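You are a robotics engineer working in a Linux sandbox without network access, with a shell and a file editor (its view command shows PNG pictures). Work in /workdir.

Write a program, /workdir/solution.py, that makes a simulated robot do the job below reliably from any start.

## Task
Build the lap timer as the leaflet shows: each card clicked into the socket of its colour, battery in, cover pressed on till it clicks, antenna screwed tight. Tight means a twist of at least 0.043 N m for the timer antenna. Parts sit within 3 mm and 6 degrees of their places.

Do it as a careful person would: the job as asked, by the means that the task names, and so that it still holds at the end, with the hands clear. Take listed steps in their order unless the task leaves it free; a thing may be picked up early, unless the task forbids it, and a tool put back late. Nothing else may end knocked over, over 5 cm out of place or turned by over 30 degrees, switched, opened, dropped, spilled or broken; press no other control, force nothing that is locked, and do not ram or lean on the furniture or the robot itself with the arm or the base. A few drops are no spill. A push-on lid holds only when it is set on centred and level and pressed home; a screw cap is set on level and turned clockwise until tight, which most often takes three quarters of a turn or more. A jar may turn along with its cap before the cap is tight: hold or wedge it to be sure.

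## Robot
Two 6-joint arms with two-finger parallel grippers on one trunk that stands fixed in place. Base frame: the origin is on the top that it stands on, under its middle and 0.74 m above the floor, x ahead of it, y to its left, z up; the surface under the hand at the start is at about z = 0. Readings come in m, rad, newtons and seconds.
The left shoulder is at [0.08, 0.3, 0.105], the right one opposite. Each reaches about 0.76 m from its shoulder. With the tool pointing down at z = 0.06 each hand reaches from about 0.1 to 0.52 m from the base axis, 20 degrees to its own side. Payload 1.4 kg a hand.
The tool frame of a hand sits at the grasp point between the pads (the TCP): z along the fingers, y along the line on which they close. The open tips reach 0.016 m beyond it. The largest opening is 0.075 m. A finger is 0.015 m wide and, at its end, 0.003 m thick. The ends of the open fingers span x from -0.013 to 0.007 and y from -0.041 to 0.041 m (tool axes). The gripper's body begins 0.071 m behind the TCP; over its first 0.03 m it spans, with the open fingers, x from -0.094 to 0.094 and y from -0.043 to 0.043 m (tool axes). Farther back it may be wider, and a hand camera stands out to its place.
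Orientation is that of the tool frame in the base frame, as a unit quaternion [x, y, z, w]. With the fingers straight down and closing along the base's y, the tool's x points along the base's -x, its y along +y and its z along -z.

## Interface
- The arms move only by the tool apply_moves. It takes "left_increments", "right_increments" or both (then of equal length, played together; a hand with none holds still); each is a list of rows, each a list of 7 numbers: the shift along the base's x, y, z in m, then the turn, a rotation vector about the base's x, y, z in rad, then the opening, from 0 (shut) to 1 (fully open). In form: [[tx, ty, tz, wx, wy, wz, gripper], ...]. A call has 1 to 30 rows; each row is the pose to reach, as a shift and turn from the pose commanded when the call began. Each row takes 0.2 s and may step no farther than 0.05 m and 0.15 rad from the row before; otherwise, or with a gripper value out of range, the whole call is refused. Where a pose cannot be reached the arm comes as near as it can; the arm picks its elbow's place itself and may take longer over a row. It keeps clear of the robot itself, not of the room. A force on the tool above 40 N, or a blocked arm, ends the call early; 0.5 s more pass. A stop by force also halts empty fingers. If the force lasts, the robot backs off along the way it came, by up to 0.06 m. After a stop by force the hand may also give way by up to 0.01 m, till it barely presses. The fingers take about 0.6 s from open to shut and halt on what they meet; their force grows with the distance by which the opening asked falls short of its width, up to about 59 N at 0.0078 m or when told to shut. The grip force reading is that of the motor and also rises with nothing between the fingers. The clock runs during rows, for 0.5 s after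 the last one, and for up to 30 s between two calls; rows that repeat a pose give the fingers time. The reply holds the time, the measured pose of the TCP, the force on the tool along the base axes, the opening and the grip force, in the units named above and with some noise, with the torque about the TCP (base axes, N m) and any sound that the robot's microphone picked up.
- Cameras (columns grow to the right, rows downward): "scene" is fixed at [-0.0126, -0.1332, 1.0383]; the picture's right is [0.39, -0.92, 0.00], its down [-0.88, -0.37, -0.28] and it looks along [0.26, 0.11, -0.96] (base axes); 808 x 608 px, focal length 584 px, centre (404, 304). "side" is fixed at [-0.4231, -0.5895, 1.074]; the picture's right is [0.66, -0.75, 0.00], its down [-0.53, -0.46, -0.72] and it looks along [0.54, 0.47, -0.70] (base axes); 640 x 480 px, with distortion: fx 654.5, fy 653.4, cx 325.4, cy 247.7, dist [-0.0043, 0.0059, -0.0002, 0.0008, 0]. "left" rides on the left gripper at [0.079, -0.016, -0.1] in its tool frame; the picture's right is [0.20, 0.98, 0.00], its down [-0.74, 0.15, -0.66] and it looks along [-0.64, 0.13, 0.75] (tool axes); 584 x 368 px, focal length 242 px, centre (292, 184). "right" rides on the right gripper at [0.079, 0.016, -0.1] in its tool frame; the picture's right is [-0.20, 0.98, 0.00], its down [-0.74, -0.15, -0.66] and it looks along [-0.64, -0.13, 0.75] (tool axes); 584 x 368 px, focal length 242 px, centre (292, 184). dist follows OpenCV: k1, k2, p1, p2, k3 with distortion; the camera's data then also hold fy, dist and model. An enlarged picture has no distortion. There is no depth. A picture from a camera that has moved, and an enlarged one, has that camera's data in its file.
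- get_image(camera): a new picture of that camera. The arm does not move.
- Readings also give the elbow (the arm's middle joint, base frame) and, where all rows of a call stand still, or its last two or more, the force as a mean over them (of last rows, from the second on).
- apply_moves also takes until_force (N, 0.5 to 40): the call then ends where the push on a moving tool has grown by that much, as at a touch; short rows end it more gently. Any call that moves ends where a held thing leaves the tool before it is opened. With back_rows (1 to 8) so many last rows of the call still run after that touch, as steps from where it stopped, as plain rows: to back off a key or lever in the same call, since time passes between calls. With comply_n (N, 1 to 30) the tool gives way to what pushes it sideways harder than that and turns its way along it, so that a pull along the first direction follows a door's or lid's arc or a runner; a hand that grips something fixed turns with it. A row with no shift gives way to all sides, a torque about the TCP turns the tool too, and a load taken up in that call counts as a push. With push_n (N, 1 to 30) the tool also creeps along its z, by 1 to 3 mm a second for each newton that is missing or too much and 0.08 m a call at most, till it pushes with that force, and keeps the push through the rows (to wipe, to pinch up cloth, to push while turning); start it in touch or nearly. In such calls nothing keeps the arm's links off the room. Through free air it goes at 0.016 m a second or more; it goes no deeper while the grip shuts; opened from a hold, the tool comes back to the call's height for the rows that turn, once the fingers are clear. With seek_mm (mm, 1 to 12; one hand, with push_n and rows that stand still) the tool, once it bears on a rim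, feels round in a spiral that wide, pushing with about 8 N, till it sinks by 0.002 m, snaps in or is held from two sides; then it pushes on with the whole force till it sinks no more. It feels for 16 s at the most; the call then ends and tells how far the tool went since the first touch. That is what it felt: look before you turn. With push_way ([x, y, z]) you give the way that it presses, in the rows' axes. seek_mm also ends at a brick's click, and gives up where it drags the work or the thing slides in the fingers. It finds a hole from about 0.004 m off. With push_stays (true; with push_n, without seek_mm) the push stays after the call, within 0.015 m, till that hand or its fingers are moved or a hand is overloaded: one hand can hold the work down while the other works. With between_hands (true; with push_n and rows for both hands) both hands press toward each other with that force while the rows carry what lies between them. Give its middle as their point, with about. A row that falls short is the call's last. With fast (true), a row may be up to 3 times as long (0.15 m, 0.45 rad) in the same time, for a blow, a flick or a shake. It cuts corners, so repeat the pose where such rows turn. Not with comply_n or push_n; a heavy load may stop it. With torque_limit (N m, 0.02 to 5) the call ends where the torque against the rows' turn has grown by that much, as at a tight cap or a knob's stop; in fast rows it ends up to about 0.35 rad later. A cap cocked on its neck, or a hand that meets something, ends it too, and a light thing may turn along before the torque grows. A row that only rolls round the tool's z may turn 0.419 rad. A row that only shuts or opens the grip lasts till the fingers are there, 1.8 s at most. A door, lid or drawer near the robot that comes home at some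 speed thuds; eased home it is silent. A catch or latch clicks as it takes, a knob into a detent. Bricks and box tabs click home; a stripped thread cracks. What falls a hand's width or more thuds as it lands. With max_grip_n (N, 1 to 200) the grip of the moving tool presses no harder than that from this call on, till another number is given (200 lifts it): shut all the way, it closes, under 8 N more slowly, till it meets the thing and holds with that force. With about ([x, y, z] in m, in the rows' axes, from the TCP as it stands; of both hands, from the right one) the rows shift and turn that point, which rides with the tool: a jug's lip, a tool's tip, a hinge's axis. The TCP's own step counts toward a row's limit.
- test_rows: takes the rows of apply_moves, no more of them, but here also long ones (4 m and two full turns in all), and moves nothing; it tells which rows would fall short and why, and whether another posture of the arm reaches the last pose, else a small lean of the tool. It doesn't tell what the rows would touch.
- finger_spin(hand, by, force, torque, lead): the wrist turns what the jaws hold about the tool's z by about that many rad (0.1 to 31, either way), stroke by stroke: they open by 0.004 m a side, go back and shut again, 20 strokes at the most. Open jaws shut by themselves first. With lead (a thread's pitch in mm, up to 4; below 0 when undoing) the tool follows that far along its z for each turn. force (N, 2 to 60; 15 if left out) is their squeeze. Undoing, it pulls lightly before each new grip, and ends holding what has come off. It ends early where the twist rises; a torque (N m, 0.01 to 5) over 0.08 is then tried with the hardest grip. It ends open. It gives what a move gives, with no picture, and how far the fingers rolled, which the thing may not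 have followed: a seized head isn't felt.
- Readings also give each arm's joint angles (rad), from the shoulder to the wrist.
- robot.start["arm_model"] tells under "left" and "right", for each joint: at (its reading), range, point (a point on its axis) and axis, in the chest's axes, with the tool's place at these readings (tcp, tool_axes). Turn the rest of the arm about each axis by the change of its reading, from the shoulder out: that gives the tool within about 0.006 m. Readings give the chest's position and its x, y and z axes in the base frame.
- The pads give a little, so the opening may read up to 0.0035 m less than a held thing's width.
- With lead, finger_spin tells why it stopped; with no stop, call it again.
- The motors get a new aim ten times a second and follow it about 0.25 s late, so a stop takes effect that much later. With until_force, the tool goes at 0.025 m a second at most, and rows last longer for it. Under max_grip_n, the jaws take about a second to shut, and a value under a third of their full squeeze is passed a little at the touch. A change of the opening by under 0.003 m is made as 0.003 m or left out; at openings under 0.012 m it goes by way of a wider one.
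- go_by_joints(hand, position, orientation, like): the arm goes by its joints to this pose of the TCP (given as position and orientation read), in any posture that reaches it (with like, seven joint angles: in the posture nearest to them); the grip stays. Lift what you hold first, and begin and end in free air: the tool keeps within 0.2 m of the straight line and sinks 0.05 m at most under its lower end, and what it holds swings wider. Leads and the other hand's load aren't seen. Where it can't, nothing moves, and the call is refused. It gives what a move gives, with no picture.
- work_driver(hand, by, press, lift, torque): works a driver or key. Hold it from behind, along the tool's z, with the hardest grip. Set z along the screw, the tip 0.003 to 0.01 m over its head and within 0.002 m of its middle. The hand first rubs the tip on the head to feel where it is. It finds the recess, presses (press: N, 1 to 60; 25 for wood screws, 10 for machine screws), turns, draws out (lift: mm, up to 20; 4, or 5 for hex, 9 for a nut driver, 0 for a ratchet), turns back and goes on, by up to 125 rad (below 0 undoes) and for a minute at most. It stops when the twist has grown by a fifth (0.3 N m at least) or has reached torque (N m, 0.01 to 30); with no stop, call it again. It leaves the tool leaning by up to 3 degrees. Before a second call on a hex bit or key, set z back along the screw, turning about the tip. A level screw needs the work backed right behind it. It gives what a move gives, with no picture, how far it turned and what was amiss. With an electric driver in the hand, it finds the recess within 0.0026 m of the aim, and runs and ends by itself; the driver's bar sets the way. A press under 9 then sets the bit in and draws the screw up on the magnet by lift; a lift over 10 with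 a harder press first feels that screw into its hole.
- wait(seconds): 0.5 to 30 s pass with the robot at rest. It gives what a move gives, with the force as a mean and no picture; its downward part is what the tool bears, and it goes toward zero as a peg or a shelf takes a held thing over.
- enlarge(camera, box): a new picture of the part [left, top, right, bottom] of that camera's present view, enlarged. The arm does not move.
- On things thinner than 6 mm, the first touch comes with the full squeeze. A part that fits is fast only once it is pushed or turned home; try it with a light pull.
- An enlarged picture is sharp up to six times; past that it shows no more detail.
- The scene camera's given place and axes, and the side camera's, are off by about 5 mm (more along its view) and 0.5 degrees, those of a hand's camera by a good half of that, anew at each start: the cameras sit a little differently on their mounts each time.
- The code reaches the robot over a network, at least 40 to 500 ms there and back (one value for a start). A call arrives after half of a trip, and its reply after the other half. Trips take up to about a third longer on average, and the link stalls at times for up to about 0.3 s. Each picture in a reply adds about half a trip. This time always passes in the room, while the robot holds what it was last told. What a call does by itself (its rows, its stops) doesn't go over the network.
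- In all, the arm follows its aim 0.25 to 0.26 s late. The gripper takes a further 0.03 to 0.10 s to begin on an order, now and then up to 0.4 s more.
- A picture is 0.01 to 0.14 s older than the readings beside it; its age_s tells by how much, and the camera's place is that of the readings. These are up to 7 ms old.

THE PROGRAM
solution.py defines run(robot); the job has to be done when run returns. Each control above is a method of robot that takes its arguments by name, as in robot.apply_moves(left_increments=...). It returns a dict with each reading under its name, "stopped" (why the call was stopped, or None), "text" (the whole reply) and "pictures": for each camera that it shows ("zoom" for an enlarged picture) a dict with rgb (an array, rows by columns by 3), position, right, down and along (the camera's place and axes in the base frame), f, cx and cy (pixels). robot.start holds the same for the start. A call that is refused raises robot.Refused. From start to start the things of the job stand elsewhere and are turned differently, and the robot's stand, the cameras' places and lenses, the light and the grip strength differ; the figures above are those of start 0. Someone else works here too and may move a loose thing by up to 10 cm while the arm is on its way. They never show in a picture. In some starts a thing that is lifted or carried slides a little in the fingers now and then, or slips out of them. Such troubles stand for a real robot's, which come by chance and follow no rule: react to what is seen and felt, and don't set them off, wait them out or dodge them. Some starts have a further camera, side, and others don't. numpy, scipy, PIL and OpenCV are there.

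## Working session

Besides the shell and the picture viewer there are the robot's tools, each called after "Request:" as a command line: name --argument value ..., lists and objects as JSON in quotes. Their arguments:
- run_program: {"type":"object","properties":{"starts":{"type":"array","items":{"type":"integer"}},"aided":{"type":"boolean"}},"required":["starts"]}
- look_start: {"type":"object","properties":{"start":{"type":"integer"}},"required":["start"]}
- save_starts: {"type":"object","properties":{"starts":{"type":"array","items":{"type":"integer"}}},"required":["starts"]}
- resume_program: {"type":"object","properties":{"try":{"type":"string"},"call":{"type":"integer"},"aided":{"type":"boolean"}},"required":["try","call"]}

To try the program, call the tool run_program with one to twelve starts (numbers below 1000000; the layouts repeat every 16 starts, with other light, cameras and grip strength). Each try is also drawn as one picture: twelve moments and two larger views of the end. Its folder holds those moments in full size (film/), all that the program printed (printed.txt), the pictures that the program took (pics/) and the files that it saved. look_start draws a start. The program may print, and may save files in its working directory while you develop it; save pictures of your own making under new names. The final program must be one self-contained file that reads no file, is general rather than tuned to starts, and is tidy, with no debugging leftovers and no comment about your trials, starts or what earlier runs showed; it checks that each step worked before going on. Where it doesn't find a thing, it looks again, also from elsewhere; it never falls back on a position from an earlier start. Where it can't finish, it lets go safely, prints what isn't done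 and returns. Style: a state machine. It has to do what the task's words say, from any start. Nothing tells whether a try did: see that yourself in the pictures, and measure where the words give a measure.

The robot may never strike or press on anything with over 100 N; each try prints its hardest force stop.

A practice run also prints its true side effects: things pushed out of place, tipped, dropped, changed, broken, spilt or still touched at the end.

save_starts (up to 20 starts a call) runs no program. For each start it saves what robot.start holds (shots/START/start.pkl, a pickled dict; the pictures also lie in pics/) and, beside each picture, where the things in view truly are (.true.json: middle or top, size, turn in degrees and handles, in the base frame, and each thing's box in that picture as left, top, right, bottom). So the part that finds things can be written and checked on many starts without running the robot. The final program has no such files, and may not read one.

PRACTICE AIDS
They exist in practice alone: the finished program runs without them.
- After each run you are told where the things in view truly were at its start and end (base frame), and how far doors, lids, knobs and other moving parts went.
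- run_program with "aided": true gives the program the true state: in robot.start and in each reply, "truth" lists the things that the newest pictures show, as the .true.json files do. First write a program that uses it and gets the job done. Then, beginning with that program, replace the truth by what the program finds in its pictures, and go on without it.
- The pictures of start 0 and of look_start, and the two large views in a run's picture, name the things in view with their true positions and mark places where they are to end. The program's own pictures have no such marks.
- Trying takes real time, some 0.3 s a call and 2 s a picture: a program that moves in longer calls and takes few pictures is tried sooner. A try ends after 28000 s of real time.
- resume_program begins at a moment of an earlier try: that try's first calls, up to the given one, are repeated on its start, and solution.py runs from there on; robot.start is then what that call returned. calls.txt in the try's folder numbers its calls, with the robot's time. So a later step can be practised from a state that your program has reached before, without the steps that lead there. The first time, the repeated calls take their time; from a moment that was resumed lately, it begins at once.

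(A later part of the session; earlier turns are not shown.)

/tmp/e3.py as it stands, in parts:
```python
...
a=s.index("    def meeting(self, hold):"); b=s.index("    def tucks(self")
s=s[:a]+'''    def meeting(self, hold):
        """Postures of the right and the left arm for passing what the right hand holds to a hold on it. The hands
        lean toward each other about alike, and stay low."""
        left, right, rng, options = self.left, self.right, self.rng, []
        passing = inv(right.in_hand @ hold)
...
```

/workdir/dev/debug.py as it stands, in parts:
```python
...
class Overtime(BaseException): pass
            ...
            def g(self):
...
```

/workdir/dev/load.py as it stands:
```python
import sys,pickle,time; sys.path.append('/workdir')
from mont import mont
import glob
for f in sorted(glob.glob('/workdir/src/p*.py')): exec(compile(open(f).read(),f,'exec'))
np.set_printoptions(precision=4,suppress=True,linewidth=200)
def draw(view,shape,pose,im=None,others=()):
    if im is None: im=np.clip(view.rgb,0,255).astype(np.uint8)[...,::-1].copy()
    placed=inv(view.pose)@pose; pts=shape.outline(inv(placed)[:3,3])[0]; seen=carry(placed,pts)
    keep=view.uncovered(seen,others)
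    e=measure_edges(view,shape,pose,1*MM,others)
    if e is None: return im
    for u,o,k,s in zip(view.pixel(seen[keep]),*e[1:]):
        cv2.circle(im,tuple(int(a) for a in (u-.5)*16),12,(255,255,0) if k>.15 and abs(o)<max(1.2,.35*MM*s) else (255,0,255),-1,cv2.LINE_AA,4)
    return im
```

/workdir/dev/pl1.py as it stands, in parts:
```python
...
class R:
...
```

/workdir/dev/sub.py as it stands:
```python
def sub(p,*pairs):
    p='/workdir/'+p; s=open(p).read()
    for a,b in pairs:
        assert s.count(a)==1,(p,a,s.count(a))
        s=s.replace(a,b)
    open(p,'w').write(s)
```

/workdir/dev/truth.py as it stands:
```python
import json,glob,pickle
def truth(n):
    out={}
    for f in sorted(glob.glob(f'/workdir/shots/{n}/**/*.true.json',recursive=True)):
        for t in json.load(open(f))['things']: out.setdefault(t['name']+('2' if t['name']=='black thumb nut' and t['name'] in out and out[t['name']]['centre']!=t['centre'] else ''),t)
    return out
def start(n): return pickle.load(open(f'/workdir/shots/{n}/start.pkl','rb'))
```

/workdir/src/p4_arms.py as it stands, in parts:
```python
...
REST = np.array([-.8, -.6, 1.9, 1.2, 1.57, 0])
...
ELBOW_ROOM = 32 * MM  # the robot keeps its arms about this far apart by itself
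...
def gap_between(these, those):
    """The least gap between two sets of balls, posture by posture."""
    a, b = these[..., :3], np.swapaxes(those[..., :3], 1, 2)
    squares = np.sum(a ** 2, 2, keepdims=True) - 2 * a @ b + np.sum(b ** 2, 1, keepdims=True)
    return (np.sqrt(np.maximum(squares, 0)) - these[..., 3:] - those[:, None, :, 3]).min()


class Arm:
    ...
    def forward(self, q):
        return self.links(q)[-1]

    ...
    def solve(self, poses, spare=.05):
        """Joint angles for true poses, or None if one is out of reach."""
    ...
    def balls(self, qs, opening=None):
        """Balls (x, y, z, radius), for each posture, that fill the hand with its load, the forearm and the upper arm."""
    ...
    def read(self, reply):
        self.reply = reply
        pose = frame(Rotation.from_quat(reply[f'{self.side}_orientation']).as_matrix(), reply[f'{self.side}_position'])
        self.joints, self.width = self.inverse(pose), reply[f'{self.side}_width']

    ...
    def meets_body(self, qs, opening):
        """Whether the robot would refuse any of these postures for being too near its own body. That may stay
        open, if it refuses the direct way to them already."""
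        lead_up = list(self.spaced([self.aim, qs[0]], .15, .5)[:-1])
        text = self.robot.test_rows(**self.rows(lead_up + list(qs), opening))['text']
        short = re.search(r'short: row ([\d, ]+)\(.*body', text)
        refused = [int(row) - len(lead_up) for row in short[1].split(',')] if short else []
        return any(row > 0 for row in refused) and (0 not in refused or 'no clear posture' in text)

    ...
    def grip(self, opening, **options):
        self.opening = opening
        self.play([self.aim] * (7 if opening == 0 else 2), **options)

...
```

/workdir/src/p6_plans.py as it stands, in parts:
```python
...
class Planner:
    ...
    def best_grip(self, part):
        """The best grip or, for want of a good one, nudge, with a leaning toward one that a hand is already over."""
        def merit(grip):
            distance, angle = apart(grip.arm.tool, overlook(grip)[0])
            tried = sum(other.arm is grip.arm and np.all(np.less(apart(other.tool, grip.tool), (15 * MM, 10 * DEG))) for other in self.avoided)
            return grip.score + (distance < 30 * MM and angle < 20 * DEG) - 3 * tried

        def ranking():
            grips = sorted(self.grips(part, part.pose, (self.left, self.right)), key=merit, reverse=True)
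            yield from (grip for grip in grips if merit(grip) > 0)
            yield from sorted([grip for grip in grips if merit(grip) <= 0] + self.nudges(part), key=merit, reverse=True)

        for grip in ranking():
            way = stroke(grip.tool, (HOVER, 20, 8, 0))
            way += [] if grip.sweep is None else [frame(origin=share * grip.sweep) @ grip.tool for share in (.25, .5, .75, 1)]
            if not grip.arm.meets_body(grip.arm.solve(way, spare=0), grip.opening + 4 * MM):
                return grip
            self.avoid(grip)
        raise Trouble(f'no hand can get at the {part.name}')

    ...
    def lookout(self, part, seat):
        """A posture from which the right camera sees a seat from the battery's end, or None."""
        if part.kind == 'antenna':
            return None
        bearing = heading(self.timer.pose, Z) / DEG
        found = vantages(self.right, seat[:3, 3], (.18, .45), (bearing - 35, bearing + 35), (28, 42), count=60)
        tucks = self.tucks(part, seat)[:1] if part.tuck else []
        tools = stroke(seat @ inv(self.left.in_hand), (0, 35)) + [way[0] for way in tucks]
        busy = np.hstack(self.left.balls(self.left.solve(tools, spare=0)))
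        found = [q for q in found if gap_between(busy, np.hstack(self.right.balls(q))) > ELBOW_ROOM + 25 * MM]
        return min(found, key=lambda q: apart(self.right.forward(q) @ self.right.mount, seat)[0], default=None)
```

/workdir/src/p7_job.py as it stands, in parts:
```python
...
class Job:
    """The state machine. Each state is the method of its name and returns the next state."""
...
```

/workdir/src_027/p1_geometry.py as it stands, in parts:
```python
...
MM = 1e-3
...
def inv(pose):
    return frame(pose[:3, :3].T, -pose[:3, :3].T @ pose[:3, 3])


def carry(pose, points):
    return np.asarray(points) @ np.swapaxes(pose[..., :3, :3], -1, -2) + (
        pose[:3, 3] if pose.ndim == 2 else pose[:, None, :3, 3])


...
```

```bash
cd /workdir; python3 - <<'E'
exec(open('dev/sub.py').read())
sub('src/p4_arms.py',('''        open, if it refuses the direct way to them already."""
''','''        open, if it refuses the direct way to them already. It judges by the fingers as they stand."""
        if self.width > opening + 3 * MM:
            self.grip(opening)
'''))
sub('src/p6_plans.py',("grip.arm.solve(way, spare=0), grip.opening + 4 * MM)","grip.arm.solve(way, spare=0), grip.opening)"))
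E
./build.sh
```

```text
2032 solution.py
```

Request:
resume_program --try "027_start3" --call 290

```text
start 3: the program ran to its end; ended at 759 s after 82 calls; force stops 0; side effects: none; picture: runs/033_start3/film.png
truly, at the start (base frame, m): timer battery middle [0.143, -0.039, 0.011], turned 80.0 degrees; red receiver card middle [0.354, 0.147, 0.006], turned 87.0 degrees; yellow receiver card middle [0.254, 0.461, 0.006], turned 6.0 degrees; green receiver card middle [0.344, 0.224, 0.012], turned 3.0 degrees; blue receiver card middle [0.044, 0.17, 0.006], turned 171.0 degrees; white controller card middle [0.381, 0.486, 0.006], turned 156.0 degrees; timer cover middle [0.322, 0.076, 0.019], turned -6.0 degrees; timer antenna middle [0.372, 0.397, 0.045], turned -89.0 degrees; card holder middle [0.374, 0.301, 0.007], turned -89.0 degrees; black thumb nut middle [0.275, -0.32, 0.11], turned -90.0 degrees; propeller guard middle [0.275, -0.238, 0.111], turned -90.0 degrees; spinner nut middle [0.275, -0.238, 0.086], turned -90.0 degrees; broken red propeller middle [0.284, -0.232, 0.071], turned -145.0 degrees; black thumb nut middle [0.275, -0.156, 0.11], turned -90.0 degrees; thrust rig leaflet middle [0.574, -0.37, 0.133], turned -90.0 degrees; lap timer leaflet middle [0.574, 0.2, 0.133], turned -90.0 degrees
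truly, at the end (base frame, m): timer battery middle [0.143, -0.039, 0.011], turned 80.0 degrees; red receiver card middle [0.245, 0.358, 0.032], turned -91.0 degrees; yellow receiver card middle [0.245, 0.332, 0.032], turned -90.0 degrees; green receiver card middle [0.245, 0.306, 0.032], turned 90.0 degrees; blue receiver card middle [0.245, 0.28, 0.032], turned -90.0 degrees; white controller card middle [0.381, 0.486, 0.006], turned 156.0 degrees; timer cover middle [0.322, 0.076, 0.019], turned -6.0 degrees; timer antenna middle [0.372, 0.397, 0.045], turned -89.0 degrees; black thumb nut middle [0.275, -0.32, 0.11], turned -90.0 degrees; green test propeller middle [0.222, -0.545, 0.023], turned -90.0 degrees; propeller peg middle [0.222, -0.545, 0.013], turned -90.0 degrees; propeller guard middle [0.275, -0.238, 0.111], turned -90.0 degrees; spinner nut middle [0.275, -0.238, 0.086], turned -90.0 degrees; broken red propeller middle [0.284, -0.232, 0.071], turned -145.0 degrees; scrap tray middle [0.34, -0.56, 0.015], turned -90.0 degrees; card holder middle [0.374, 0.301, 0.007], turned -89.0 degrees
WATCHDOG
```

```bash
cd /workdir; sed "s/the arm would meet the robot's body/BODY/; s/another posture.*/AP/; s/no clear post.*/NCP/; s/left hand would fall short://" runs/033_start3/log.txt | cut -c1-170 | head -70
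```

```text
APPROACH blue card call=290 t=0 real=1
    grip left 0.004 -> 0.0041 0.0
    test 27  row 15 (row 15: joint 4, 6 at its end (1 is at the shoulder); short by 0.014 m and 3.351 rad; AP
    grip plan left score -0.6 direct None open 0.004 tilt 15 [0.014 0.165 0.019] [ 1.  -0.2 -0. ] [ 0.104 -0.017  0.   ]
      fit#0 [3] blue card q 0.98 n 132 moved [-0.2  0.2 -0.3 -0.5  2.1  5.9] at [ 39.1 170.3   5.2] 0.0s
    grip left 0.004 -> 0.003 0.0
    grip plan left score -0.6 direct None open 0.004 tilt 15 [0.014 0.165 0.019] [ 1.  -0.2 -0. ] [ 0.104 -0.017  0.   ]
NUDGE blue card call=297 t=606 real=53
    grip left 0.004 -> 0.003 0.0
FIND blue card call=303 t=621 real=69
      fit#1 [5] blue card q 0.85 n 133 moved [ -1.6  -1.2 -10.1   0.5   1.   -5.1] at [135.4 159.8  -4.6] 0.0s
APPROACH blue card call=307 t=630 real=81
    grip plan left score 5.9 direct False open 0.044 tilt 0 [0.142 0.161 0.017] [-1.   0.1 -0. ] None
      fit#2 [6] blue card q 1.00 n 156 moved [ 0.9 -0.5 -0.6 -0.7 -0.4 -5. ] at [136.9 158.8   4.9] 0.1s
    grip plan left score 5.9 direct False open 0.044 tilt 0 [0.142 0.161 0.017] [-1.   0.1 -0. ] None
GRASP blue card call=311 t=636 real=90
    grip left 0 -> 0.0292 29.0
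      fit#3 [7] blue card q 1.00 n 123 moved [ 0.8  0.3  0.7 -0.2  0.  -0.3] at [138.2 162.6  45.1] 0.1s
LAY_DOWN blue card call=316 t=646 real=101
      fit#4 [8] blue card q 1.00 n 122 moved [ 0.1  0.  -0.2 -0.2 -0.3 -0.1] at [157.4 121.   47.6] 0.1s
    grip left 0.044 -> 0.044 0.1
APPROACH blue card call=322 t=660 real=120
    test 19 right hand would fall short: row 13, 14, 15, 16, 17, 18, 19 (row 13: joint 4 at its end (1 is at the shoulder); short by 0.031 m and 3.142 rad; NCP
    grip plan right score 9.9 direct True open 0.044 tilt 0 [0.148 0.122 0.017] [ 1.   0.1 -0. ] None
      fit#5 [9] blue card q 0.85 n 133 moved [ 0.7  0.2 -0.1  0.9 -0.2 -7.5] at [152.9 127.3   5.4] 0.0s
    grip plan right score 9.9 direct True open 0.044 tilt 0 [0.148 0.122 0.017] [ 1.   0.1 -0. ] None
GRASP blue card call=329 t=678 real=139
    grip right 0 -> 0.0292 29.8
      fit#6 [10] blue card q 1.00 n 122 moved [ 1.2 -0.4 -0.1  0.4 -0.7 -0.4] at [153.8 120.3  40. ] 0.0s
HAND_OVER blue card call=336 t=690 real=150
      fit#7 [11] blue card q 0.68 n 83 moved [ 0.2 -0.2 -0.5 -0.2  0.4 -0.1] at [308.8  98.9  84.3] 0.5s
      fit#8 [12] blue card q 0.79 n 63 moved [-1.5  0.9  2.4 -0.2 -0.4  0. ] at [309.4  98.2  87.2] 0.0s
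      fit#9 [13] blue card q 0.80 n 63 moved [ 0.1 -0.1  0.3 -0.2  0.1 -0.1] at [309.5  97.9  87.2] 0.0s
    grip left 0 -> 0.0104 49.5
    grip right 0.046 -> 0.0462 0.1
      fit#10 [14] blue card q 0.34 n 18 moved [-0.7  1.9  0.2 -0.2  0.2 -1.3] at [300.8 106.7 100.8] 0.4s
ALIGN blue card call=351 t=718 real=196
      fit#11 [15] blue card q 0.89 n 41 moved [-0.1  2.6  0.   0.  -0.2  1.6] at [248.1 279.4  83.2] 0.0s
      fit#12 [16] timer q 0.70 n 258 moved [-0.1  0.1 -0.3 -0.  -0.2  0.1] at [246.  291.9   1.7] 0.2s
      fit#13 [17] timer q 0.61 n 237 moved [-0.   0.5 -1.2 -0.2 -0.   0.1] at [246.3 291.9   0.8] 0.2s
      fit#14 [16, 17] blue card q 0.80 n 115 moved [-0.9 -0.4  0.1  0.  -0.1 -0.8] at [245.2 280.4  50.9] 0.1s
PRESS blue card call=361 t=738 real=226
   down [-3.3 -0.2  0.3 -0.1 -0.  -0.1] [1.9, 1.0, 8.2]
    note left 742.5 ['heard: snap'] None
   pushed 0 {} [ 0.9 -0.4  0.9  0.  -0.   0.5] [0.7, -1.1, 20.7]
   eased [-0.2 -0.7  0.7  0.  -0.1  0.3] [-0.8, 0.7, 1.4]
    grip left 0.019 -> 0.0192 0.0
   opened [-0.2 -0.7  0.7  0.  -0.1  0.3] [0.0, -0.1, -0.1]
CHECK blue card call=367 t=749 real=239
      fit#15 [18] timer q 0.70 n 238 moved [-0.1 -0.3  0.3  0.1 -0.   0. ] at [245.5 291.9   2.3] 0.3s
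      fit#16 [19] timer q 0.63 n 207 moved [ 0.5 -0.2  0.2 -0.2 -0.1 -0.1] at [245.6 291.3   2.2] 0.3s
      fit#17 [18, 19] blue card q 0.83 n 216 moved [ 0.3 -0.6  0.1 -0.2 -0.5  0.1] at [245.2 280.5  35.8] 0.2s
   check 0.833976833976834 [ 0.3 -0.6  0.1 -0.2 -0.5  0.1]
CHOOSE blue card call=369 t=749 real=242
APPROACH white card call=372 t=758 real=252
end real 252
```

```bash
cd /workdir; for s in 40 47; do echo == $s; grep -n -B12 -A8 "could not be tucked" runs/027_start$s/log.txt | cut -c1-260; done
```

```text
== 40
246-    grip left 0 -> 0.0233 30.3
247-      fit#114 [125] battery q 0.98 n 82 moved [-0.8  0.1 -0.1  0.2  0.3 -0.2] at [148.2 102.8  48.8] 0.1s
248-ALIGN battery call=408 t=835 real=1147
249-      fit#115 [126] battery q 0.77 n 65 moved [ 0.3  0.   0.2  0.1 -0.   0. ] at [235.7 133.4  70.6] 1.1s
250-      fit#116 [127] timer q 0.60 n 55 moved [ 1.   0.9 -0.7  0.  -0.1  0.1] at [236.1 205.9   1.3] 0.6s
251-      fit#117 [128] timer q 0.55 n 161 moved [-1.1 -2.3 -1.9  0.  -0.2  0.3] at [233.  208.    0.1] 0.6s
252-      fit#118 [127, 128] battery q 0.80 n 111 moved [ 0.3  0.   0.3  0.2 -0.2 -0. ] at [234.5 134.1  39.9] 0.2s
253-      fit#119 [129] timer q 0.55 n 55 moved [-0.4  0.3  0.4  0.  -0.1  0.1] at [235.5 207.3   2.4] 0.5s
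254-      fit#120 [130] timer q 0.51 n 157 moved [ 0.  -0.  -0.2 -0.  -0.1  0. ] at [235.2 206.8   1.8] 1.1s
255-      fit#121 [129, 130] battery q 0.78 n 105 moved [ 0.1 -0.   0.1 -0.1 -0.2  0. ] at [234.6 132.7  37.1] 0.3s
256-PRESS battery call=426 t=864 real=1183
257-    note left 873.5 ['left hand out of reach, approached as far as the arm can: row 16 (row 16: the arm would meet the other arm; short by 0.004 m and 0.0 rad)'] None
258:  !! Trouble('the battery could not be tucked in')
259-RECOVER battery call=431 t=874 real=1190
260-ALIGN battery call=432 t=875 real=1191
261-      fit#122 [131] battery q 0.77 n 65 moved [-0.5 -0.1 -0.5  0.   0.7 -0. ] at [234.7 133.2  67.2] 1.2s
262-      fit#123 [132] timer q 0.56 n 58 moved [ 0.3 -0.4 -0.3  0.  -0.  -0. ] at [234.8 206.6   1.7] 0.6s
263-      fit#124 [133] timer q 0.48 n 143 moved [-0.9 -2.1 -2.8 -0.   0.1  0.2] at [233.1 207.8  -0.8] 0.9s
264-      fit#125 [132, 133] battery q 0.72 n 106 moved [ 0.4 -0.2  0.6 -0.2 -0.8  0.9] at [234.9 133.4  40.2] 0.4s
265-PRESS battery call=444 t=900 real=1221
266-   tucked [-1.2  0.6  2.7 -0.6 -0.3 -0. ] [-1.2, 0.8, -1.3]
== 47
258-    grip left 0 -> 0.0236 31.7
259-      fit#116 [127] battery q 0.96 n 78 moved [-1.1 -0.3  4.   0.1  0.  -0.3] at [358.2  29.3  56.8] 0.1s
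260-ALIGN battery call=419 t=827 real=1175
261-      fit#117 [128] battery q 0.76 n 62 moved [ 0.7  0.2  0.9 -0.2 -0.9  0.1] at [244.8 219.4  71.5] 0.7s
262-      fit#118 [129] timer q 0.46 n 46 moved [-0.  -0.3 -0.2 -0.  -0.   0.1] at [244.4 297.    1.8] 0.5s
263-      fit#119 [130] timer q 0.44 n 108 moved [ 0.2 -1.5 -1.3 -0.1  0.1  0. ] at [243.2 296.8   0.7] 5.5s
264-      fit#120 [129, 130] battery q 0.84 n 117 moved [ 0.5 -0.1  0.2  0.6  1.3  0.6] at [241.8 221.8  37.9] 0.4s
265-      fit#121 [131] timer q 0.62 n 58 moved [ 1.4  0.   0.2  0.1 -0.  -0.2] at [244.8 295.6   2.2] 0.4s
266-      fit#122 [132] timer q 0.45 n 107 moved [-0.1  0.1  0.  -0.1  0.1 -0. ] at [244.8 297.2   2. ] 6.7s
267-      fit#123 [131, 132] battery q 0.84 n 114 moved [-0.1 -0.  -0.1  0.1 -0.1 -0. ] at [244.4 221.2  36.9] 0.2s
268-PRESS battery call=432 t=854 real=1220
269-    note left 864.4 ['left hand out of reach, approached as far as the arm can: row 23 (row 23: the arm would meet the other arm; short by 0.003 m and 0.0 rad)'] None
270:  !! Trouble('the battery could not be tucked in')
271-RECOVER battery call=437 t=864 real=1228
272-ALIGN battery call=438 t=866 real=1230
273-      fit#124 [133] battery q 0.77 n 63 moved [-0.5  0.1 -0.4 -0.1 -0.5 -0.5] at [242.4 220.5  70.1] 0.3s
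274-      fit#125 [134] timer q 0.43 n 45 moved [-0.  -0.3 -0.4  0.  -0.   0.2] at [244.4 297.1   1.6] 4.0s
275-      fit#126 [135] timer q 0.45 n 119 moved [ 2.  -3.1 -2.4 -0.1  0.  -0.3] at [241.6 295.   -0.4] 9.8s
276-      fit#127 [134, 135] battery q 0.67 n 86 moved [ 0.4  0.1  0.3  0.3 -0.  -0.1] at [242.7 221.2  39. ] 4.3s
277-PRESS battery call=452 t=896 real=1281
278-   tucked [ 0.2 -2.   0.7  0.2 -0.9 -0.1] [0.8, 0.5, 0.0]
```

```bash
cd /workdir; cat src/p5*.py
```

```text
# -------------------------------------------------------------------------------------------- eyes

BENCH_AREA = ((-.06, -.48), (.58, .56))
NOTHING = Fit(None, 0., 0)


def better(*fits):
    return max(fits, key=lambda one: one.quality)


class Camera:
    """A fixed camera, or the one that rides on an arm."""

    def __init__(self, robot, name, arms, arm=None):
        self.robot, self.name, self.arms, self.arm = robot, name, arms, arm
        self.sample = robot.start['pictures'][name]
        self.gains = white_balance(self.sample)
        self.correction, self.anchored = np.eye(4), False
        self.stated_mount = arm and arm.mount

    @property
    def pose(self):
        return self.arm.tool @ self.arm.mount if self.arm else self.correction @ camera_pose(self.sample)

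    def look(self, points=None):
        """A view of all that the camera sees, or one enlarged on some points."""
        size = np.array(self.sample['rgb'].shape[1::-1])
        middle, half = size / 2, size / 2
        if points is not None:
            seen = carry(inv(self.pose), points)
            pixels = self.sample['f'] * seen[:, :2] / np.maximum(seen[:, 2:], 10 * MM) + (self.sample['cx'], self.sample['cy'])
            low, high = np.clip([pixels.min(0), pixels.max(0)], 0, size)
            half = size / 2 * max(((high - low) / size).max(), 1 / 6)
            middle = np.clip((low + high) / 2, half, size - half)
        corners = [int(round(k)) for k in (*(middle - half), *(middle + half))]
        picture = self.robot.enlarge(camera=self.name, box=corners)['pictures']['zoom']
        if self.arm:
            self.arm.joints = self.arm.inverse(camera_pose(picture) @ inv(self.stated_mount))
        into = inv(self.pose)
        screens = [(hand_shape(arm.width), into @ arm.tool, MM if arm is self.arm else 3 * MM) for arm in self.arms]
        balls = np.hstack([balls for arm in self.arms if arm is not self.arm for balls in arm.balls(arm.joints)[1:]])[0]
        return View(picture, self.gains, self.pose, screens, np.c_[carry(into, balls[:, :3]), .8 * balls[:, 3]])


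def surroundings(thing, pose, margin):
    """Points that frame a thing with a margin."""
    return (carry(pose, thing.shape.corners)[:, None] + margin * np.vstack([np.eye(3)[:2], -np.eye(3)[:2]])).reshape(-1, 3)


def vantages(arm, point, distances, bearings=(-180, 180), elevations=(35, 85), count=50):
    """Free postures in which the arm's camera has a point in view beyond its fingertips."""
    rng, found = arm.rng, []
    for _ in range(6000):
        ray = turn(Z, rng.uniform(*bearings) * DEG) @ turn(Y, -(90 + rng.uniform(*elevations)) * DEG)
        camera = frame(origin=point) @ ray @ turn(Z, rng.uniform(-np.pi, np.pi)) @ frame(origin=(0, 0, -rng.uniform(*distances)))
        tool = camera @ turn(X, -rng.uniform(18, 26) * DEG) @ inv(arm.mount)
        qs = arm.solve([tool], spare=.15) if tool[Z, Z] < -.3 and tool[Z, 3] > 70 * MM else None
        if qs is not None and arm.clearance(qs) > 22 * MM:
            found.append(qs[0])
            if len(found) == count:
                break
    return found


def find_leaflets(view):
    """The leaflets: sheets of paper with bare wood before their feet and none showing through."""
    wood, paper, attitudes = likeness(view.rgb, 'wood'), likeness(view.rgb, 'white'), make_leaflet().attitudes
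    feet = np.array([shift(x, y) @ yaw for x in range(350, 640, 6) for y in range(-620, 400, 10) for yaw in attitudes])

    def share(evidence, heights, ys=np.linspace(-200, 200, 15), ahead=0):
        points = MM * np.array([(LEAFLET_LEAN * z - ahead, y, z) for y in ys for z in heights])
        pixels = view.pixel(carry(inv(view.pose) @ feet, points))
        shown = view.shows(pixels)
        columns, rows = np.moveaxis(pixels.astype(int) * shown[..., None], -1, 0)
        return (np.sum(evidence[rows, columns] * shown, 1) + .5) / (shown.sum(1) + 1)

    scores = (share(wood, [0], ahead=9) * share(paper, [6, 12]) * share(1 - wood, [25, 50, 80]) ** 3
              * share(1 - paper, [2, 6, 10], ys=(-224, 224)))
    found = []
    while scores.max() > .28:
        found.append(make_leaflet())
        found[-1].pose = feet[scores.argmax()]
        scores[np.abs(feet[:, Y, 3] - found[-1].pose[Y, 3]) < .42] = 0
    return found


class Eyes:
    """Finds and measures things, and calibrates the cameras and arms on the timer's base."""

    def __init__(self, robot, arms, timer, rig, things):
        self.arms, self.timer, self.rig, self.things = arms, timer, rig, things
        self.fixed = [Camera(robot, name, arms) for name in ('scene', 'side') if name in robot.start['pictures']]
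        self.on = {arm: Camera(robot, arm.side, arms, arm) for arm in arms}
        self.overview, self.first_views = None, {}
        self.rig_score, self.leaflets = .07, []

    # Finding

    def examine(self, camera, thing, guess, slack):
        """Looks closely for a thing that rests within the slack of a guess. A fallen one may lie anyhow, and be
        partly hidden by other things."""
        view = camera.look(surroundings(thing, guess, slack + 6 * MM))
        region, is_part = (guess[:2, 3] - slack, guess[:2, 3] + slack), isinstance(thing, Part)
        depth = 2 + 8 * np.linalg.norm(view.pose[:3, 3] - guess[:3, 3])
        lean = 8 if is_part else .5

        def matched(pose, others=()):
            seen = fit([view], thing.shape, pose, (7, 7, depth, lean, lean, 8), 1.8 * thing.cell / MM, others, .85 if is_part else 0)
            return seen if seen.support > 40 else NOTHING

        def starts():
            for attitudes in thing.stances:
                height = max(thing.height, thing.fallen * (guess[Z, 3] - attitudes[0][Z, 3]))
                for _, pose in search(view, thing.shape, region, height, attitudes, thing.cell / 2):
                    yield [pose, pose @ turn(Z, np.pi)] if thing is self.timer else [pose]
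                if attitudes is thing.attitudes and (camera.arm or thing.fallen):
                    yield [guess]

        best = NOTHING
        for poses in starts():
            best = better(best, *map(matched, poses))
            if best.quality > .8:
                break
        if best is NOTHING or thing is self.timer:
            return best
        if not camera.arm:
            best = best._replace(pose=self.set_down(thing, best.pose, view.pose[:3, 3]))
        if thing.fallen and best.quality < .8:
            best = better(best, matched(best.pose, [(other.shape, other.pose) for other in around(thing, self.things) if other.shape]))
        return best

    def assembly(self, without=None):
        """The shapes and poses of the timer and of what is fitted to it."""
        return [(thing.shape, thing.pose) for thing in self.things if (thing.fitted or thing is self.timer) and thing is not without]

    def set_down(self, thing, pose, eye):
        """Slides a pose along the line of sight until the thing rests on the bench or on top of another one."""
        level = levelled(pose, pose[Z, 3])
        pose = level if apart(level, pose)[1] < 5 * DEG else pose
        points, ray = carry(pose, surface(thing)), (pose[:3, 3] - eye) / (eye[Z] - pose[Z, 3])
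        moves = [ray * (points[:, Z].min() - height * MM) for height in range(0, 60, 2)]
        gaps = np.array([min(gaps_to_things(as_balls(points + move), around(thing, self.things))) for move in moves])
        on_top = gaps[0] < -5 * MM and thing.fallen
        return frame(origin=moves[np.argmax(gaps > -MM) if on_top else 0]) @ pose

    def sifted(self, camera, view, part):
        """The view with wood painted over what cannot be a fallen part: the robot, the obstacles and, away from
        where it was last seen, whatever looks as it did at first."""
        pixels = np.mgrid[:view.size[X]:4, :view.size[Y]:4].T.reshape(-1, 2) + 2
        rays = np.c_[(pixels - view.centre) / view.focal, np.ones(len(pixels))]
        seen = rays * view.pose[Z, 3] / np.maximum(-rays @ view.pose[Z, :3, None], .1)

        def picture(flags):
            return cv2.resize(flags.reshape(-(-view.size[Y] // 4), -1).astype(np.uint8), view.size.tolist()) > 0

        keep = picture(view.uncovered(seen, [(thing.bulk, thing.pose) for thing in (self.rig, *self.leaflets) if thing.pose is not None]))
        if camera in self.first_views:
            changed = np.linalg.norm(view.rgb - self.first_views[camera].rgb, axis=-1) > 25
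            keep &= changed | picture(np.linalg.norm(carry(view.pose, seen) - part.last_seen, axis=1) < np.linalg.norm(part.high) + 15 * MM)
        view = copy.copy(view)
        view.rgb = np.where(keep[..., None], view.rgb, BENCH.astype(np.float32))
        return view

    def spot(self, camera, view, thing):
        """Tries the likeliest places in a wide view. Tells whether the thing was found."""
        best, enough, spacing = NOTHING, .4 if thing is self.timer else .6, .4 * np.linalg.norm(thing.high - thing.low)
        view = self.sifted(camera, view, thing) if thing.fallen else view
        guesses = [guess for attitudes in thing.stances[:2]
                   for guess in search(view, thing.shape, BENCH_AREA, thing.height, attitudes, thing.cell, 5, spacing)]
        for _, guess in sorted(guesses, key=lambda guess: -guess[0])[:3 if thing.fallen else 5]:
            best = better(best, self.examine(camera, thing, guess, 12 * MM))
            if best.quality > enough + .15:
                break
        if best.quality > enough:
            thing.pose = best.pose
        return best.quality > enough

    def outlooks(self, points):
        """Gives one camera after another, moving the arms so that each sees something new. After the fixed
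        ones come those of the hands, turned on the points."""
        for swing in (REST[0], .3):
            for arm in self.arms:
                arm.rest(swing)
            yield from self.fixed
        for point in points:
            arm = self.arms[int(point[Y] < 0)]
            arm.other.rest()
            for q in vantages(arm, point, (.2, .32), elevations=(55, 90), count=1):
                arm.travel(q)
                yield self.on[arm]

    def find(self, things, points=()):
        """Looks for things until all are found. Gives those that are not."""
        for camera in self.outlooks(points) if things else ():
            view = camera.look()
            things = [thing for thing in things if not self.spot(camera, view, thing)]
            if not things:
                break
        return things

    def find_obstacles(self, points=()):
        """Looks for the thrust rig and the leaflets of both jobs. Tells whether all of them have been seen well."""
        rig = self.rig
        for camera in self.outlooks(points):
            view = camera.look()
            for score, pose in search(view, rig.shape, ((.1, -.6), (.5, .6)), rig.height, rig.attitudes, rig.cell):
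                if score > self.rig_score:
                    self.rig_score, rig.pose = score, pose
            for leaflet in find_leaflets(view):
                if all(apart(leaflet.pose, known.pose)[0] > .42 for known in self.leaflets):
                    self.leaflets.append(leaflet)
                    self.things.append(leaflet)
            if self.rig_score > .18 and len(self.leaflets) > 1:
                return True
        return False

    def look_over(self, parts=()):
        """Folds the arms away and looks over the bench. Gives the parts that have moved since the last such look."""
        for arm in self.arms:
            arm.rest()
        self.first_views = self.first_views or {camera: camera.look() for camera in self.fixed}
        before, view = self.overview, self.fixed[0].look()
        self.overview, moved = view, []
        for part in parts:
            pixels = view.pixel(carry(inv(view.pose) @ part.pose, .8 * surface(part)))[None]
            if np.mean(np.linalg.norm(view.colours(pixels) - before.colours(pixels), axis=-1) > 40) > .1:
                moved.append(part)
        return moved

    # Calibrating

    def anchor_fixed(self):
        """Corrects the fixed cameras so that they show the timer level on the bench, all in one place."""
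        self.timer.pose = levelled(self.timer.pose, self.timer.height)
        for camera in self.fixed:
            seen = self.examine(camera, self.timer, self.timer.pose, 30 * MM)
            if seen.quality > .4 and seen.support > 200 and apart(seen.pose, self.timer.pose)[1] < 5 * DEG:
                camera.correction, camera.anchored = self.timer.pose @ inv(seen.pose) @ camera.correction, True

    def find_fingers(self, arm):
        """Corrects where the hand's camera sits by the outline of the open fingers."""
        camera = self.on[arm]
        close = camera.look(carry(arm.tool, [(0, y, z) for y in (-.055, .055) for z in (-.035, .025)]))
        views = [View(camera.sample, camera.gains, camera.stated_mount), close]
        close.pose, close.screens = camera.stated_mount, []
        result = fit(views, Shape(finger_solids(FULL_OPENING)), np.eye(4), (3, 3, 3, .25, .25, .25), enough=.7)
        if result.quality > .4:
            arm.mount = inv(result.pose) @ camera.stated_mount

    def calibrate(self):
        """Shows the timer to each hand from varied postures, and solves for the errors of joints and cameras."""
        first, sightings, mounts = self.timer.pose, [], {arm: arm.mount for arm in self.arms}
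        for arm in self.arms:
            arm.other.rest()
            choice = vantages(arm, first[:3, 3], (.2, .28 if arm.sign > 0 else .38))
            chosen = []
            while choice and len(chosen) < 7:
                novelty = [min([np.linalg.norm(q - used) for used in chosen], default=-np.linalg.norm(q - arm.joints)) for q in choice]
                chosen.append(choice.pop(int(np.argmax(novelty))))
            for k in range(len(chosen)):
                with contextlib.suppress(Trouble):
                    arm.travel(chosen.pop(int(np.argmin([np.linalg.norm(q - arm.joints) for q in chosen]))))
                if k == 0:
                    self.find_fingers(arm)
                    mounts[arm] = arm.mount
                seen = self.sight_timer(self.on[arm])
                if seen is not None:
                    sightings.append((arm, arm.joints, seen))
                    self.adjust(first, mounts, sightings)
            if sum(sighting[0] is arm for sighting in sightings) < 3:
                raise Trouble(f'the {arm.side} camera hardly sees the timer')

    def sight_timer(self, camera):
        """The timer's pose in a hand camera that is not calibrated yet, or None."""
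        timer, middle = self.timer, self.timer.pose[:2, 3]
        view = camera.look(surroundings(timer, timer.pose, 25 * MM))
        attitudes = [frame(timer.pose[:3, :3]) @ turn(Z, angle * DEG) for angle in range(-8, 9, 2)]
        guesses = [pose for _, pose in search(view, timer.shape, (middle - .05, middle + .05), timer.height, attitudes, 2.5 * MM)]
        for guess in guesses + [timer.pose]:
            seen = fit([view], timer.shape, guess, (10, 10, 10, 2.5, 2.5, 2.5), 8, enough=.5)
            if seen.quality > .5 and seen.support > 150:
                return inv(view.pose) @ seen.pose
        return None

    def adjust(self, timer, mounts, sightings):
        """Sets each arm's joint offsets, camera mount and stand so that all its sightings show the timer in place."""
        doubts = np.r_[np.repeat([.03, .0006, .005], (6, 3, 3)), .012, .012, .004, .005, .005, .012]
        arm = sightings[-1][0]

        def misfits(scaled):
            errors = scaled * doubts
            arm.offsets, arm.mount, arm.stand = errors[:6], twist(errors[6:12]) @ mounts[arm], twist(errors[12:])
            return np.concatenate([scaled] + [
                untwist(inv(timer) @ arm.stand @ arm.forward(q + arm.offsets) @ arm.mount @ seen)
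                / (np.repeat([.8 * MM, .25 * DEG], 3) * np.linalg.norm(seen[:3, 3]) / .22) for by, q, seen in sightings if by is arm])

        misfits(least_squares(misfits, np.zeros(len(doubts)), loss='soft_l1', f_scale=2, xtol=1e-4, ftol=1e-4).x)
        arm.correction = arm.stand

    # Measuring

    @staticmethod
    def fit_held(arm, views, **options):
        """Fits the part in a hand. The fingers centre it and square it along the line they close on, but it
        may have slid between them, or swung round, which takes more than one view to tell."""
        closing, best = np.abs(arm.in_hand[Y, :3]) > .7, NOTHING
        doubt = np.r_[np.where(closing, 1, 4), np.where(closing, 7, 1.5)]
        for swing in (0, 22, -22, 44, -44):
            guess = arm.tool @ shift(z=9) @ turn(Y, swing * DEG) @ shift(z=-9) @ arm.in_hand
            seen = fit(views, arm.held.shape, guess, doubt, **options)
            if not swing or seen.quality > .5 and seen.support > 1.5 * best.support:
                best = seen
            if best.quality > .35 or len(views) < 2:
                break
        return best

    def measure_held(self, arm):
        """Brings up to date how a part sits in the fingers."""
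        seen = self.fit_held(arm, [self.on[arm].look(surroundings(arm.held, arm.tool @ arm.in_hand, 10 * MM))])
        if seen.quality > .4 and seen.support > 20:
            arm.in_hand = inv(arm.tool) @ seen.pose

    def measure_at_timer(self, part, guess):
        """Fits a part near the timer. Each arm is first corrected so that its camera shows the timer in place."""
        fitted = self.assembly(without=self.timer)
        seat = self.timer.pose @ part.seats[0]
        points = np.vstack([surroundings(part, guess, 10 * MM), surroundings(part, shift(z=-15) @ seat, 25 * MM)])
        views = [camera.look(points) for camera in self.fixed if camera.anchored and part.kind in ('cover', 'antenna')]
        for arm in self.arms:
            if np.abs(arm.joints - REST).max() < .1:
                continue
            view = self.on[arm].look(points)
            seen = fit([view], self.timer.shape, self.timer.pose, (3, 3, 3, .5, .5, .5), others=fitted + [(part.shape, guess)], enough=.45)
            if seen.quality > .3 and seen.support > 30:
                arm.correction = self.timer.pose @ inv(seen.pose) @ arm.correction
                view.pose = self.on[arm].pose
                views.append(view)
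        options = dict(others=self.assembly(), enough=.7)
        holder = next((arm for arm in self.arms if arm.held), None)
        return self.fit_held(holder, views, **options) if holder else fit(views, part.shape, guess, (3, 3, 3, 5, 5, 5), **options)
```

```bash
cd /workdir/dev; grep -l "other arm" ../runs/02[5-7]*/log.txt; grep -h "other arm" ../runs/02[5-7]*/log.txt | cut -c1-200 | head; cat > meet.py <<'E'
from pl1 import *
for run,t in (('027_start40',873.5),('027_start47',864.4)):
    P=pickle.load(open(f'/workdir/runs/{run}/plays.pkl','rb')); p=[p for p in P if p['clock']<t-.1][-1]
    r=R(); r.start=pickle.load(open(f'/workdir/runs/{run}/first.pkl','rb')); job=Job(r)
    L,Rr=job.left,job.right
    for k in (0,len(p['qs'])//2,-1):
        q=p['qs'][k]; a=np.hstack(L.balls(q,opening=.024))[0]; b=np.hstack(Rr.balls(p['other'],opening=.046))[0]
        d=np.linalg.norm(a[:,None,:3]-b[None,:,:3],axis=-1)-a[:,None,3]-b[None,:,3]; i,j=np.unravel_index(d.argmin(),d.shape)
        print(run,q,p['other'],'gap',d.min().round(3),i,j,len(a),a[i],b[j], carry(inv(L.forward(q)),b[j,:3]), carry(inv(Rr.forward(p['other'])),a[i,:3]))
E
OMP_NUM_THREADS=1 python3 meet.py
```

```text
../runs/027_start40/log.txt
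../runs/027_start47/log.txt
    note left 873.5 ['left hand out of reach, approached as far as the arm can: row 16 (row 16: the arm would meet the other arm; short by 0.004 m and 0.0 rad)'] None
    note left 864.4 ['left hand out of reach, approached as far as the arm can: row 23 (row 23: the arm would meet the other arm; short by 0.003 m and 0.0 rad)'] None
027_start40 [ 1.0053  0.1133  2.0368  0.9872  1.7502 -0.5534] [ 0.794  -0.6545  2.4052  0.5896  1.1166 -1.7607] gap 0.061 104 26 116 [0.2143 0.0568 0.2094 0.046 ] [ 0.2425 -0.0442  0.1801  0.0017] [-0.1477  0.0228 -0.1424] [-0.0688 -0.0951  0.0663]
027_start40 [ 1.0395  0.1225  2.0298  0.9721  1.7336 -0.5168] [ 0.794  -0.6545  2.4052  0.5896  1.1166 -1.7607] gap 0.056 104 34 116 [0.2075 0.0489 0.2086 0.046 ] [ 0.2395 -0.0463  0.1833  0.002 ] [-0.1413  0.0268 -0.1429] [-0.0727 -0.0879  0.0598]
027_start40 [ 0.8863  0.1174  2.0182  0.9797  1.5159 -0.6585] [ 0.794  -0.6545  2.4052  0.5896  1.1166 -1.7607] gap 0.068 1 18 116 [0.2433 0.0384 0.1344 0.022 ] [ 0.2451 -0.0423  0.1774  0.0015] [-0.158  -0.0013 -0.1245] [-0.0237 -0.0367  0.1031]
027_start47 [ 0.7645 -0.1617  2.3274  0.9556  1.7979 -0.8293] [0.7004 0.1669 1.7943 0.6442 0.7191 0.1398] gap 0.058 104 14 116 [0.2156 0.1508 0.2039 0.046 ] [0.2424 0.0573 0.1627 0.0015] [-0.1425  0.0226 -0.1354] [-0.0495  0.1014  0.0713]
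027_start47 [ 0.8254 -0.1446  2.3377  0.9354  1.8055 -0.7599] [0.7004 0.1669 1.7943 0.6442 0.7191 0.1398] gap 0.05 104 14 116 [0.2072 0.1406 0.1982 0.046 ] [0.2424 0.0573 0.1627 0.0015] [-0.1317  0.0305 -0.1377] [-0.0355  0.0991  0.0684]
027_start47 [ 0.6243 -0.0907  2.2711  0.9908  1.575  -0.9473] [0.7004 0.1669 1.7943 0.6442 0.7191 0.1398] gap 0.066 1 14 116 [0.2441 0.1367 0.1221 0.022 ] [0.2424 0.0573 0.1627 0.0015] [-0.1536 -0.0026 -0.1282] [-0.0297  0.0207  0.1   ]
```

```bash
cd /workdir/dev; OMP_NUM_THREADS=1 python3 - <<'E'
from pl1 import *
for run,t in (('027_start40',873.5),('027_start47',864.4)):
    P=pickle.load(open(f'/workdir/runs/{run}/plays.pkl','rb')); p=[p for p in P if p['clock']<t-.1][-1]
    r=R(); r.start=pickle.load(open(f'/workdir/runs/{run}/first.pkl','rb')); job=Job(r)
    L,Rr=job.left,job.right; b=np.hstack(Rr.balls(p['other'],opening=.046))
    print(len(p['qs']),[int(1000*gap_between(np.hstack(L.balls(q,opening=.024)),b)) for q in p['qs']])
# all presses in 027: least gap between the arms
import glob
for f in sorted(glob.glob('/workdir/runs/027_start*/plays.pkl')):
    P=pickle.load(open(f,'rb')); g=[]
    for p in P:
        if p['side']=='left' and p['held'] and p['held'][0] in ('battery','cover') and np.abs(p['other']-REST).max()>.1:
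            g.append((int(1000*gap_between(np.hstack(L.balls(p['qs'],opening=.024)),np.hstack(Rr.balls(p['other'],opening=.046)))),p['held'][0]))
    print(f.split('/')[-2],[min([x for x in g if x[1]==n],default=None) for n in ('battery','cover')])
E
```

```text
46 [61, 60, 60, 60, 60, 60, 59, 59, 59, 58, 57, 57, 56, 56, 55, 55, 55, 54, 54, 53, 53, 52, 52, 55, 56, 56, 57, 58, 58, 59, 60, 60, 61, 62, 63, 63, 64, 64, 65, 65, 65, 66, 66, 67, 67, 68]
47 [58, 57, 57, 57, 56, 56, 56, 56, 55, 55, 54, 54, 53, 53, 53, 52, 52, 51, 51, 51, 50, 50, 49, 49, 50, 51, 51, 52, 52, 53, 54, 54, 55, 56, 57, 57, 58, 59, 60, 61, 62, 63, 63, 64, 64, 65, 65]
027_start18 [(51, 'battery'), (65, 'cover')]
027_start19 [None, None]
027_start24 [(65, 'battery'), (79, 'cover')]
027_start25 [(46, 'battery'), (60, 'cover')]
027_start27 [(81, 'battery'), (78, 'cover')]
027_start3 [None, None]
027_start30 [(64, 'battery'), (63, 'cover')]
027_start35 [None, None]
027_start39 [(56, 'battery'), (63, 'cover')]
027_start40 [(51, 'battery'), (65, 'cover')]
027_start47 [(47, 'battery'), (70, 'cover')]
027_start49 [(74, 'battery'), (67, 'cover')]
```

```bash
cd /workdir; python3 - <<'E'
exec(open('dev/sub.py').read())
sub('src/p6_plans.py',("+ [way[0] for way in tucks]","+ [tool for way in tucks for tool in way]"),("> ELBOW_ROOM + 25 * MM]","> 2 * ELBOW_ROOM]"))
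E
./build.sh; grep -n "battery" runs/027_start25/log.txt | cut -c1-150 | sed -n 1,40p; python3 dev/show.py 027_start25 130 133 125 127
```

```text
2032 solution.py
31:      fit#29 [27] battery q 0.84 n 131 moved [-2.9  0.3 -7.1  1.3  0.6  4.3] at [ 310.3 -248.5    3.9] 4.9s
36:  rig 0.40 things [('stand', [0, 0, 0, 0]), ('fence', None), ('thrust rig', [222, -400, 100, 0]), ('timer', [195, 126, 2, -90]), ('holder', [304, 1
237:APPROACH battery call=347 t=607 real=1034
239:      fit#122 [119] battery q 0.80 n 120 moved [ 0.3 -0.6 -1.5  0.6 -0.5  3.9] at [ 305.8 -249.5    9.5] 0.8s
240:      fit#123 [119] battery q 0.79 n 118 moved [ 1.2  2.  -1.2  2.  -0.6 -1.2] at [ 305.6 -249.4    9.8] 0.6s
242:GRASP battery call=351 t=611 real=1042
245:  !! Trouble('the battery slipped from the right hand')
246:RECOVER battery call=358 t=623 real=1050
248:FIND battery call=359 t=624 real=1051
249:      fit#124 [121] battery q 0.76 n 120 moved [ 2.2 -1.2 -7.1 -0.1 -0.5 -4.2] at [ 313.4 -248.7    3.9] 5.0s
250:      fit#125 [121] battery q 0.72 n 113 moved [ 0.4 -1.6 -5.9 -4.5 -0.3 -4.7] at [ 312.9 -249.1    5.1] 2.8s
251:      fit#126 [121] battery q 0.49 n 78 moved [-0.4 -2.5  0.2 -1.4 -4.2  0. ] at [ 310.4 -248.6    9.5] 6.2s
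252:      fit#127 [121] battery q 0.71 n 107 moved [ 1.3  2.8  5.  -4.5 -2.7  4.4] at [ 312.5 -249.1    6. ] 3.6s
253:      fit#128 [121] battery q 0.44 n 68 moved [ 0.4  1.3  2.5  6.4 -3.9  5.9] at [ 310.  -247.5   22.6] 2.4s
254:      fit#129 [121] battery q 0.68 n 108 moved [ 2.5 -1.  -5.6 -4.4 -0.5 -0.6] at [ 312.8 -249.     5.4] 3.7s
255:APPROACH battery call=363 t=628 real=1084
257:      fit#130 [122] battery q 0.79 n 116 moved [-0.3  0.4 -1.7  0.1  0.3 -4.5] at [ 310.  -251.2    9.3] 1.4s
258:      fit#131 [122] battery q 0.79 n 116 moved [-0.1 -3.4 -1.7  0.   0.3 -0.3] at [ 310.  -251.2    9.3] 1.3s
259:      fit#132 [122] battery q 0.53 n 84 moved [-4.3 -6.4 -0.3 -4.2 -1.2 -1. ] at [ 312.2 -251.9    5.6] 1.2s
260:      fit#133 [122] battery q 0.77 n 96 moved [-0.5  0.8  1.5 -0.1 -0.9  4.6] at [ 309.9 -251.2    9.5] 0.5s
261:      fit#134 [122] battery q 0.60 n 71 moved [-2.7  0.2 -1.6  4.8  0.9 -1.3] at [ 296.3 -248.9   25.7] 1.5s
262:      fit#135 [122] battery q 0.79 n 116 moved [ 0. -0. -0.  0. -0.  0.] at [ 310.1 -251.2    9.2] 2.3s
264:GRASP battery call=367 t=642 real=1106
266:      fit#136 [123] battery q 0.98 n 88 moved [-0.5  0.2  0.6  0.2  1.1  0.3] at [ 309.3 -247.9   50.3] 0.0s
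267:LAY_DOWN battery call=376 t=661 real=1117
268:      fit#137 [124] battery q 0.93 n 84 moved [ 0.   0.  -0.  -0.  -0.1 -0. ] at [263.  -89.7  50.3] 0.1s
270:APPROACH battery call=384 t=674 real=1135
272:      fit#138 [125] battery q 0.79 n 118 moved [-2.   0.2  0.3 -0.9 -0.2 -1.7] at [263.8 -84.9  11.3] 2.3s
273:      fit#139 [125] battery q 0.79 n 117 moved [-1.7  1.3  0.3 -0.9 -0.2  0.9] at [263.8 -84.9  11.3] 2.5s
275:GRASP battery call=389 t=681 real=1149
277:      fit#140 [126] battery q 0.95 n 81 moved [ 0.7  0.1 -0.3  0.7 -0.1  0.4] at [267.3 -85.8  46.3] 0.1s
278:ALIGN battery call=397 t=694 real=1158
279:      fit#141 [127] battery q 0.80 n 69 moved [-0.7 -0.3  0.9 -0.9  0.7 -0.5] at [194.   48.5  68.7] 2.7s
282:      fit#144 [128, 129] battery q 0.63 n 104 moved [-0.5  0.2  0.6  0.1  0.5  0.8] at [192.9  50.6  39.2] 3.3s
283:PRESS battery call=410 t=713 real=1189
286:  !! Trouble('the battery stands on the rim of its bay')
287:RECOVER battery call=417 t=730 real=1202
288:ALIGN battery call=418 t=731 real=1204
289:      fit#145 [130] battery q 0.77 n 66 moved [ 0.5 -0.2 -0.5 -0.3 -0.4 -0.8] at [193.8  46.7  57.9] 0.7s
292:      fit#148 [131, 132] battery q 0.70 n 101 moved [-0.5  0.1  0.6 -0.   0.   0.8] at [194.7  48.1  38.8] 0.3s
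```

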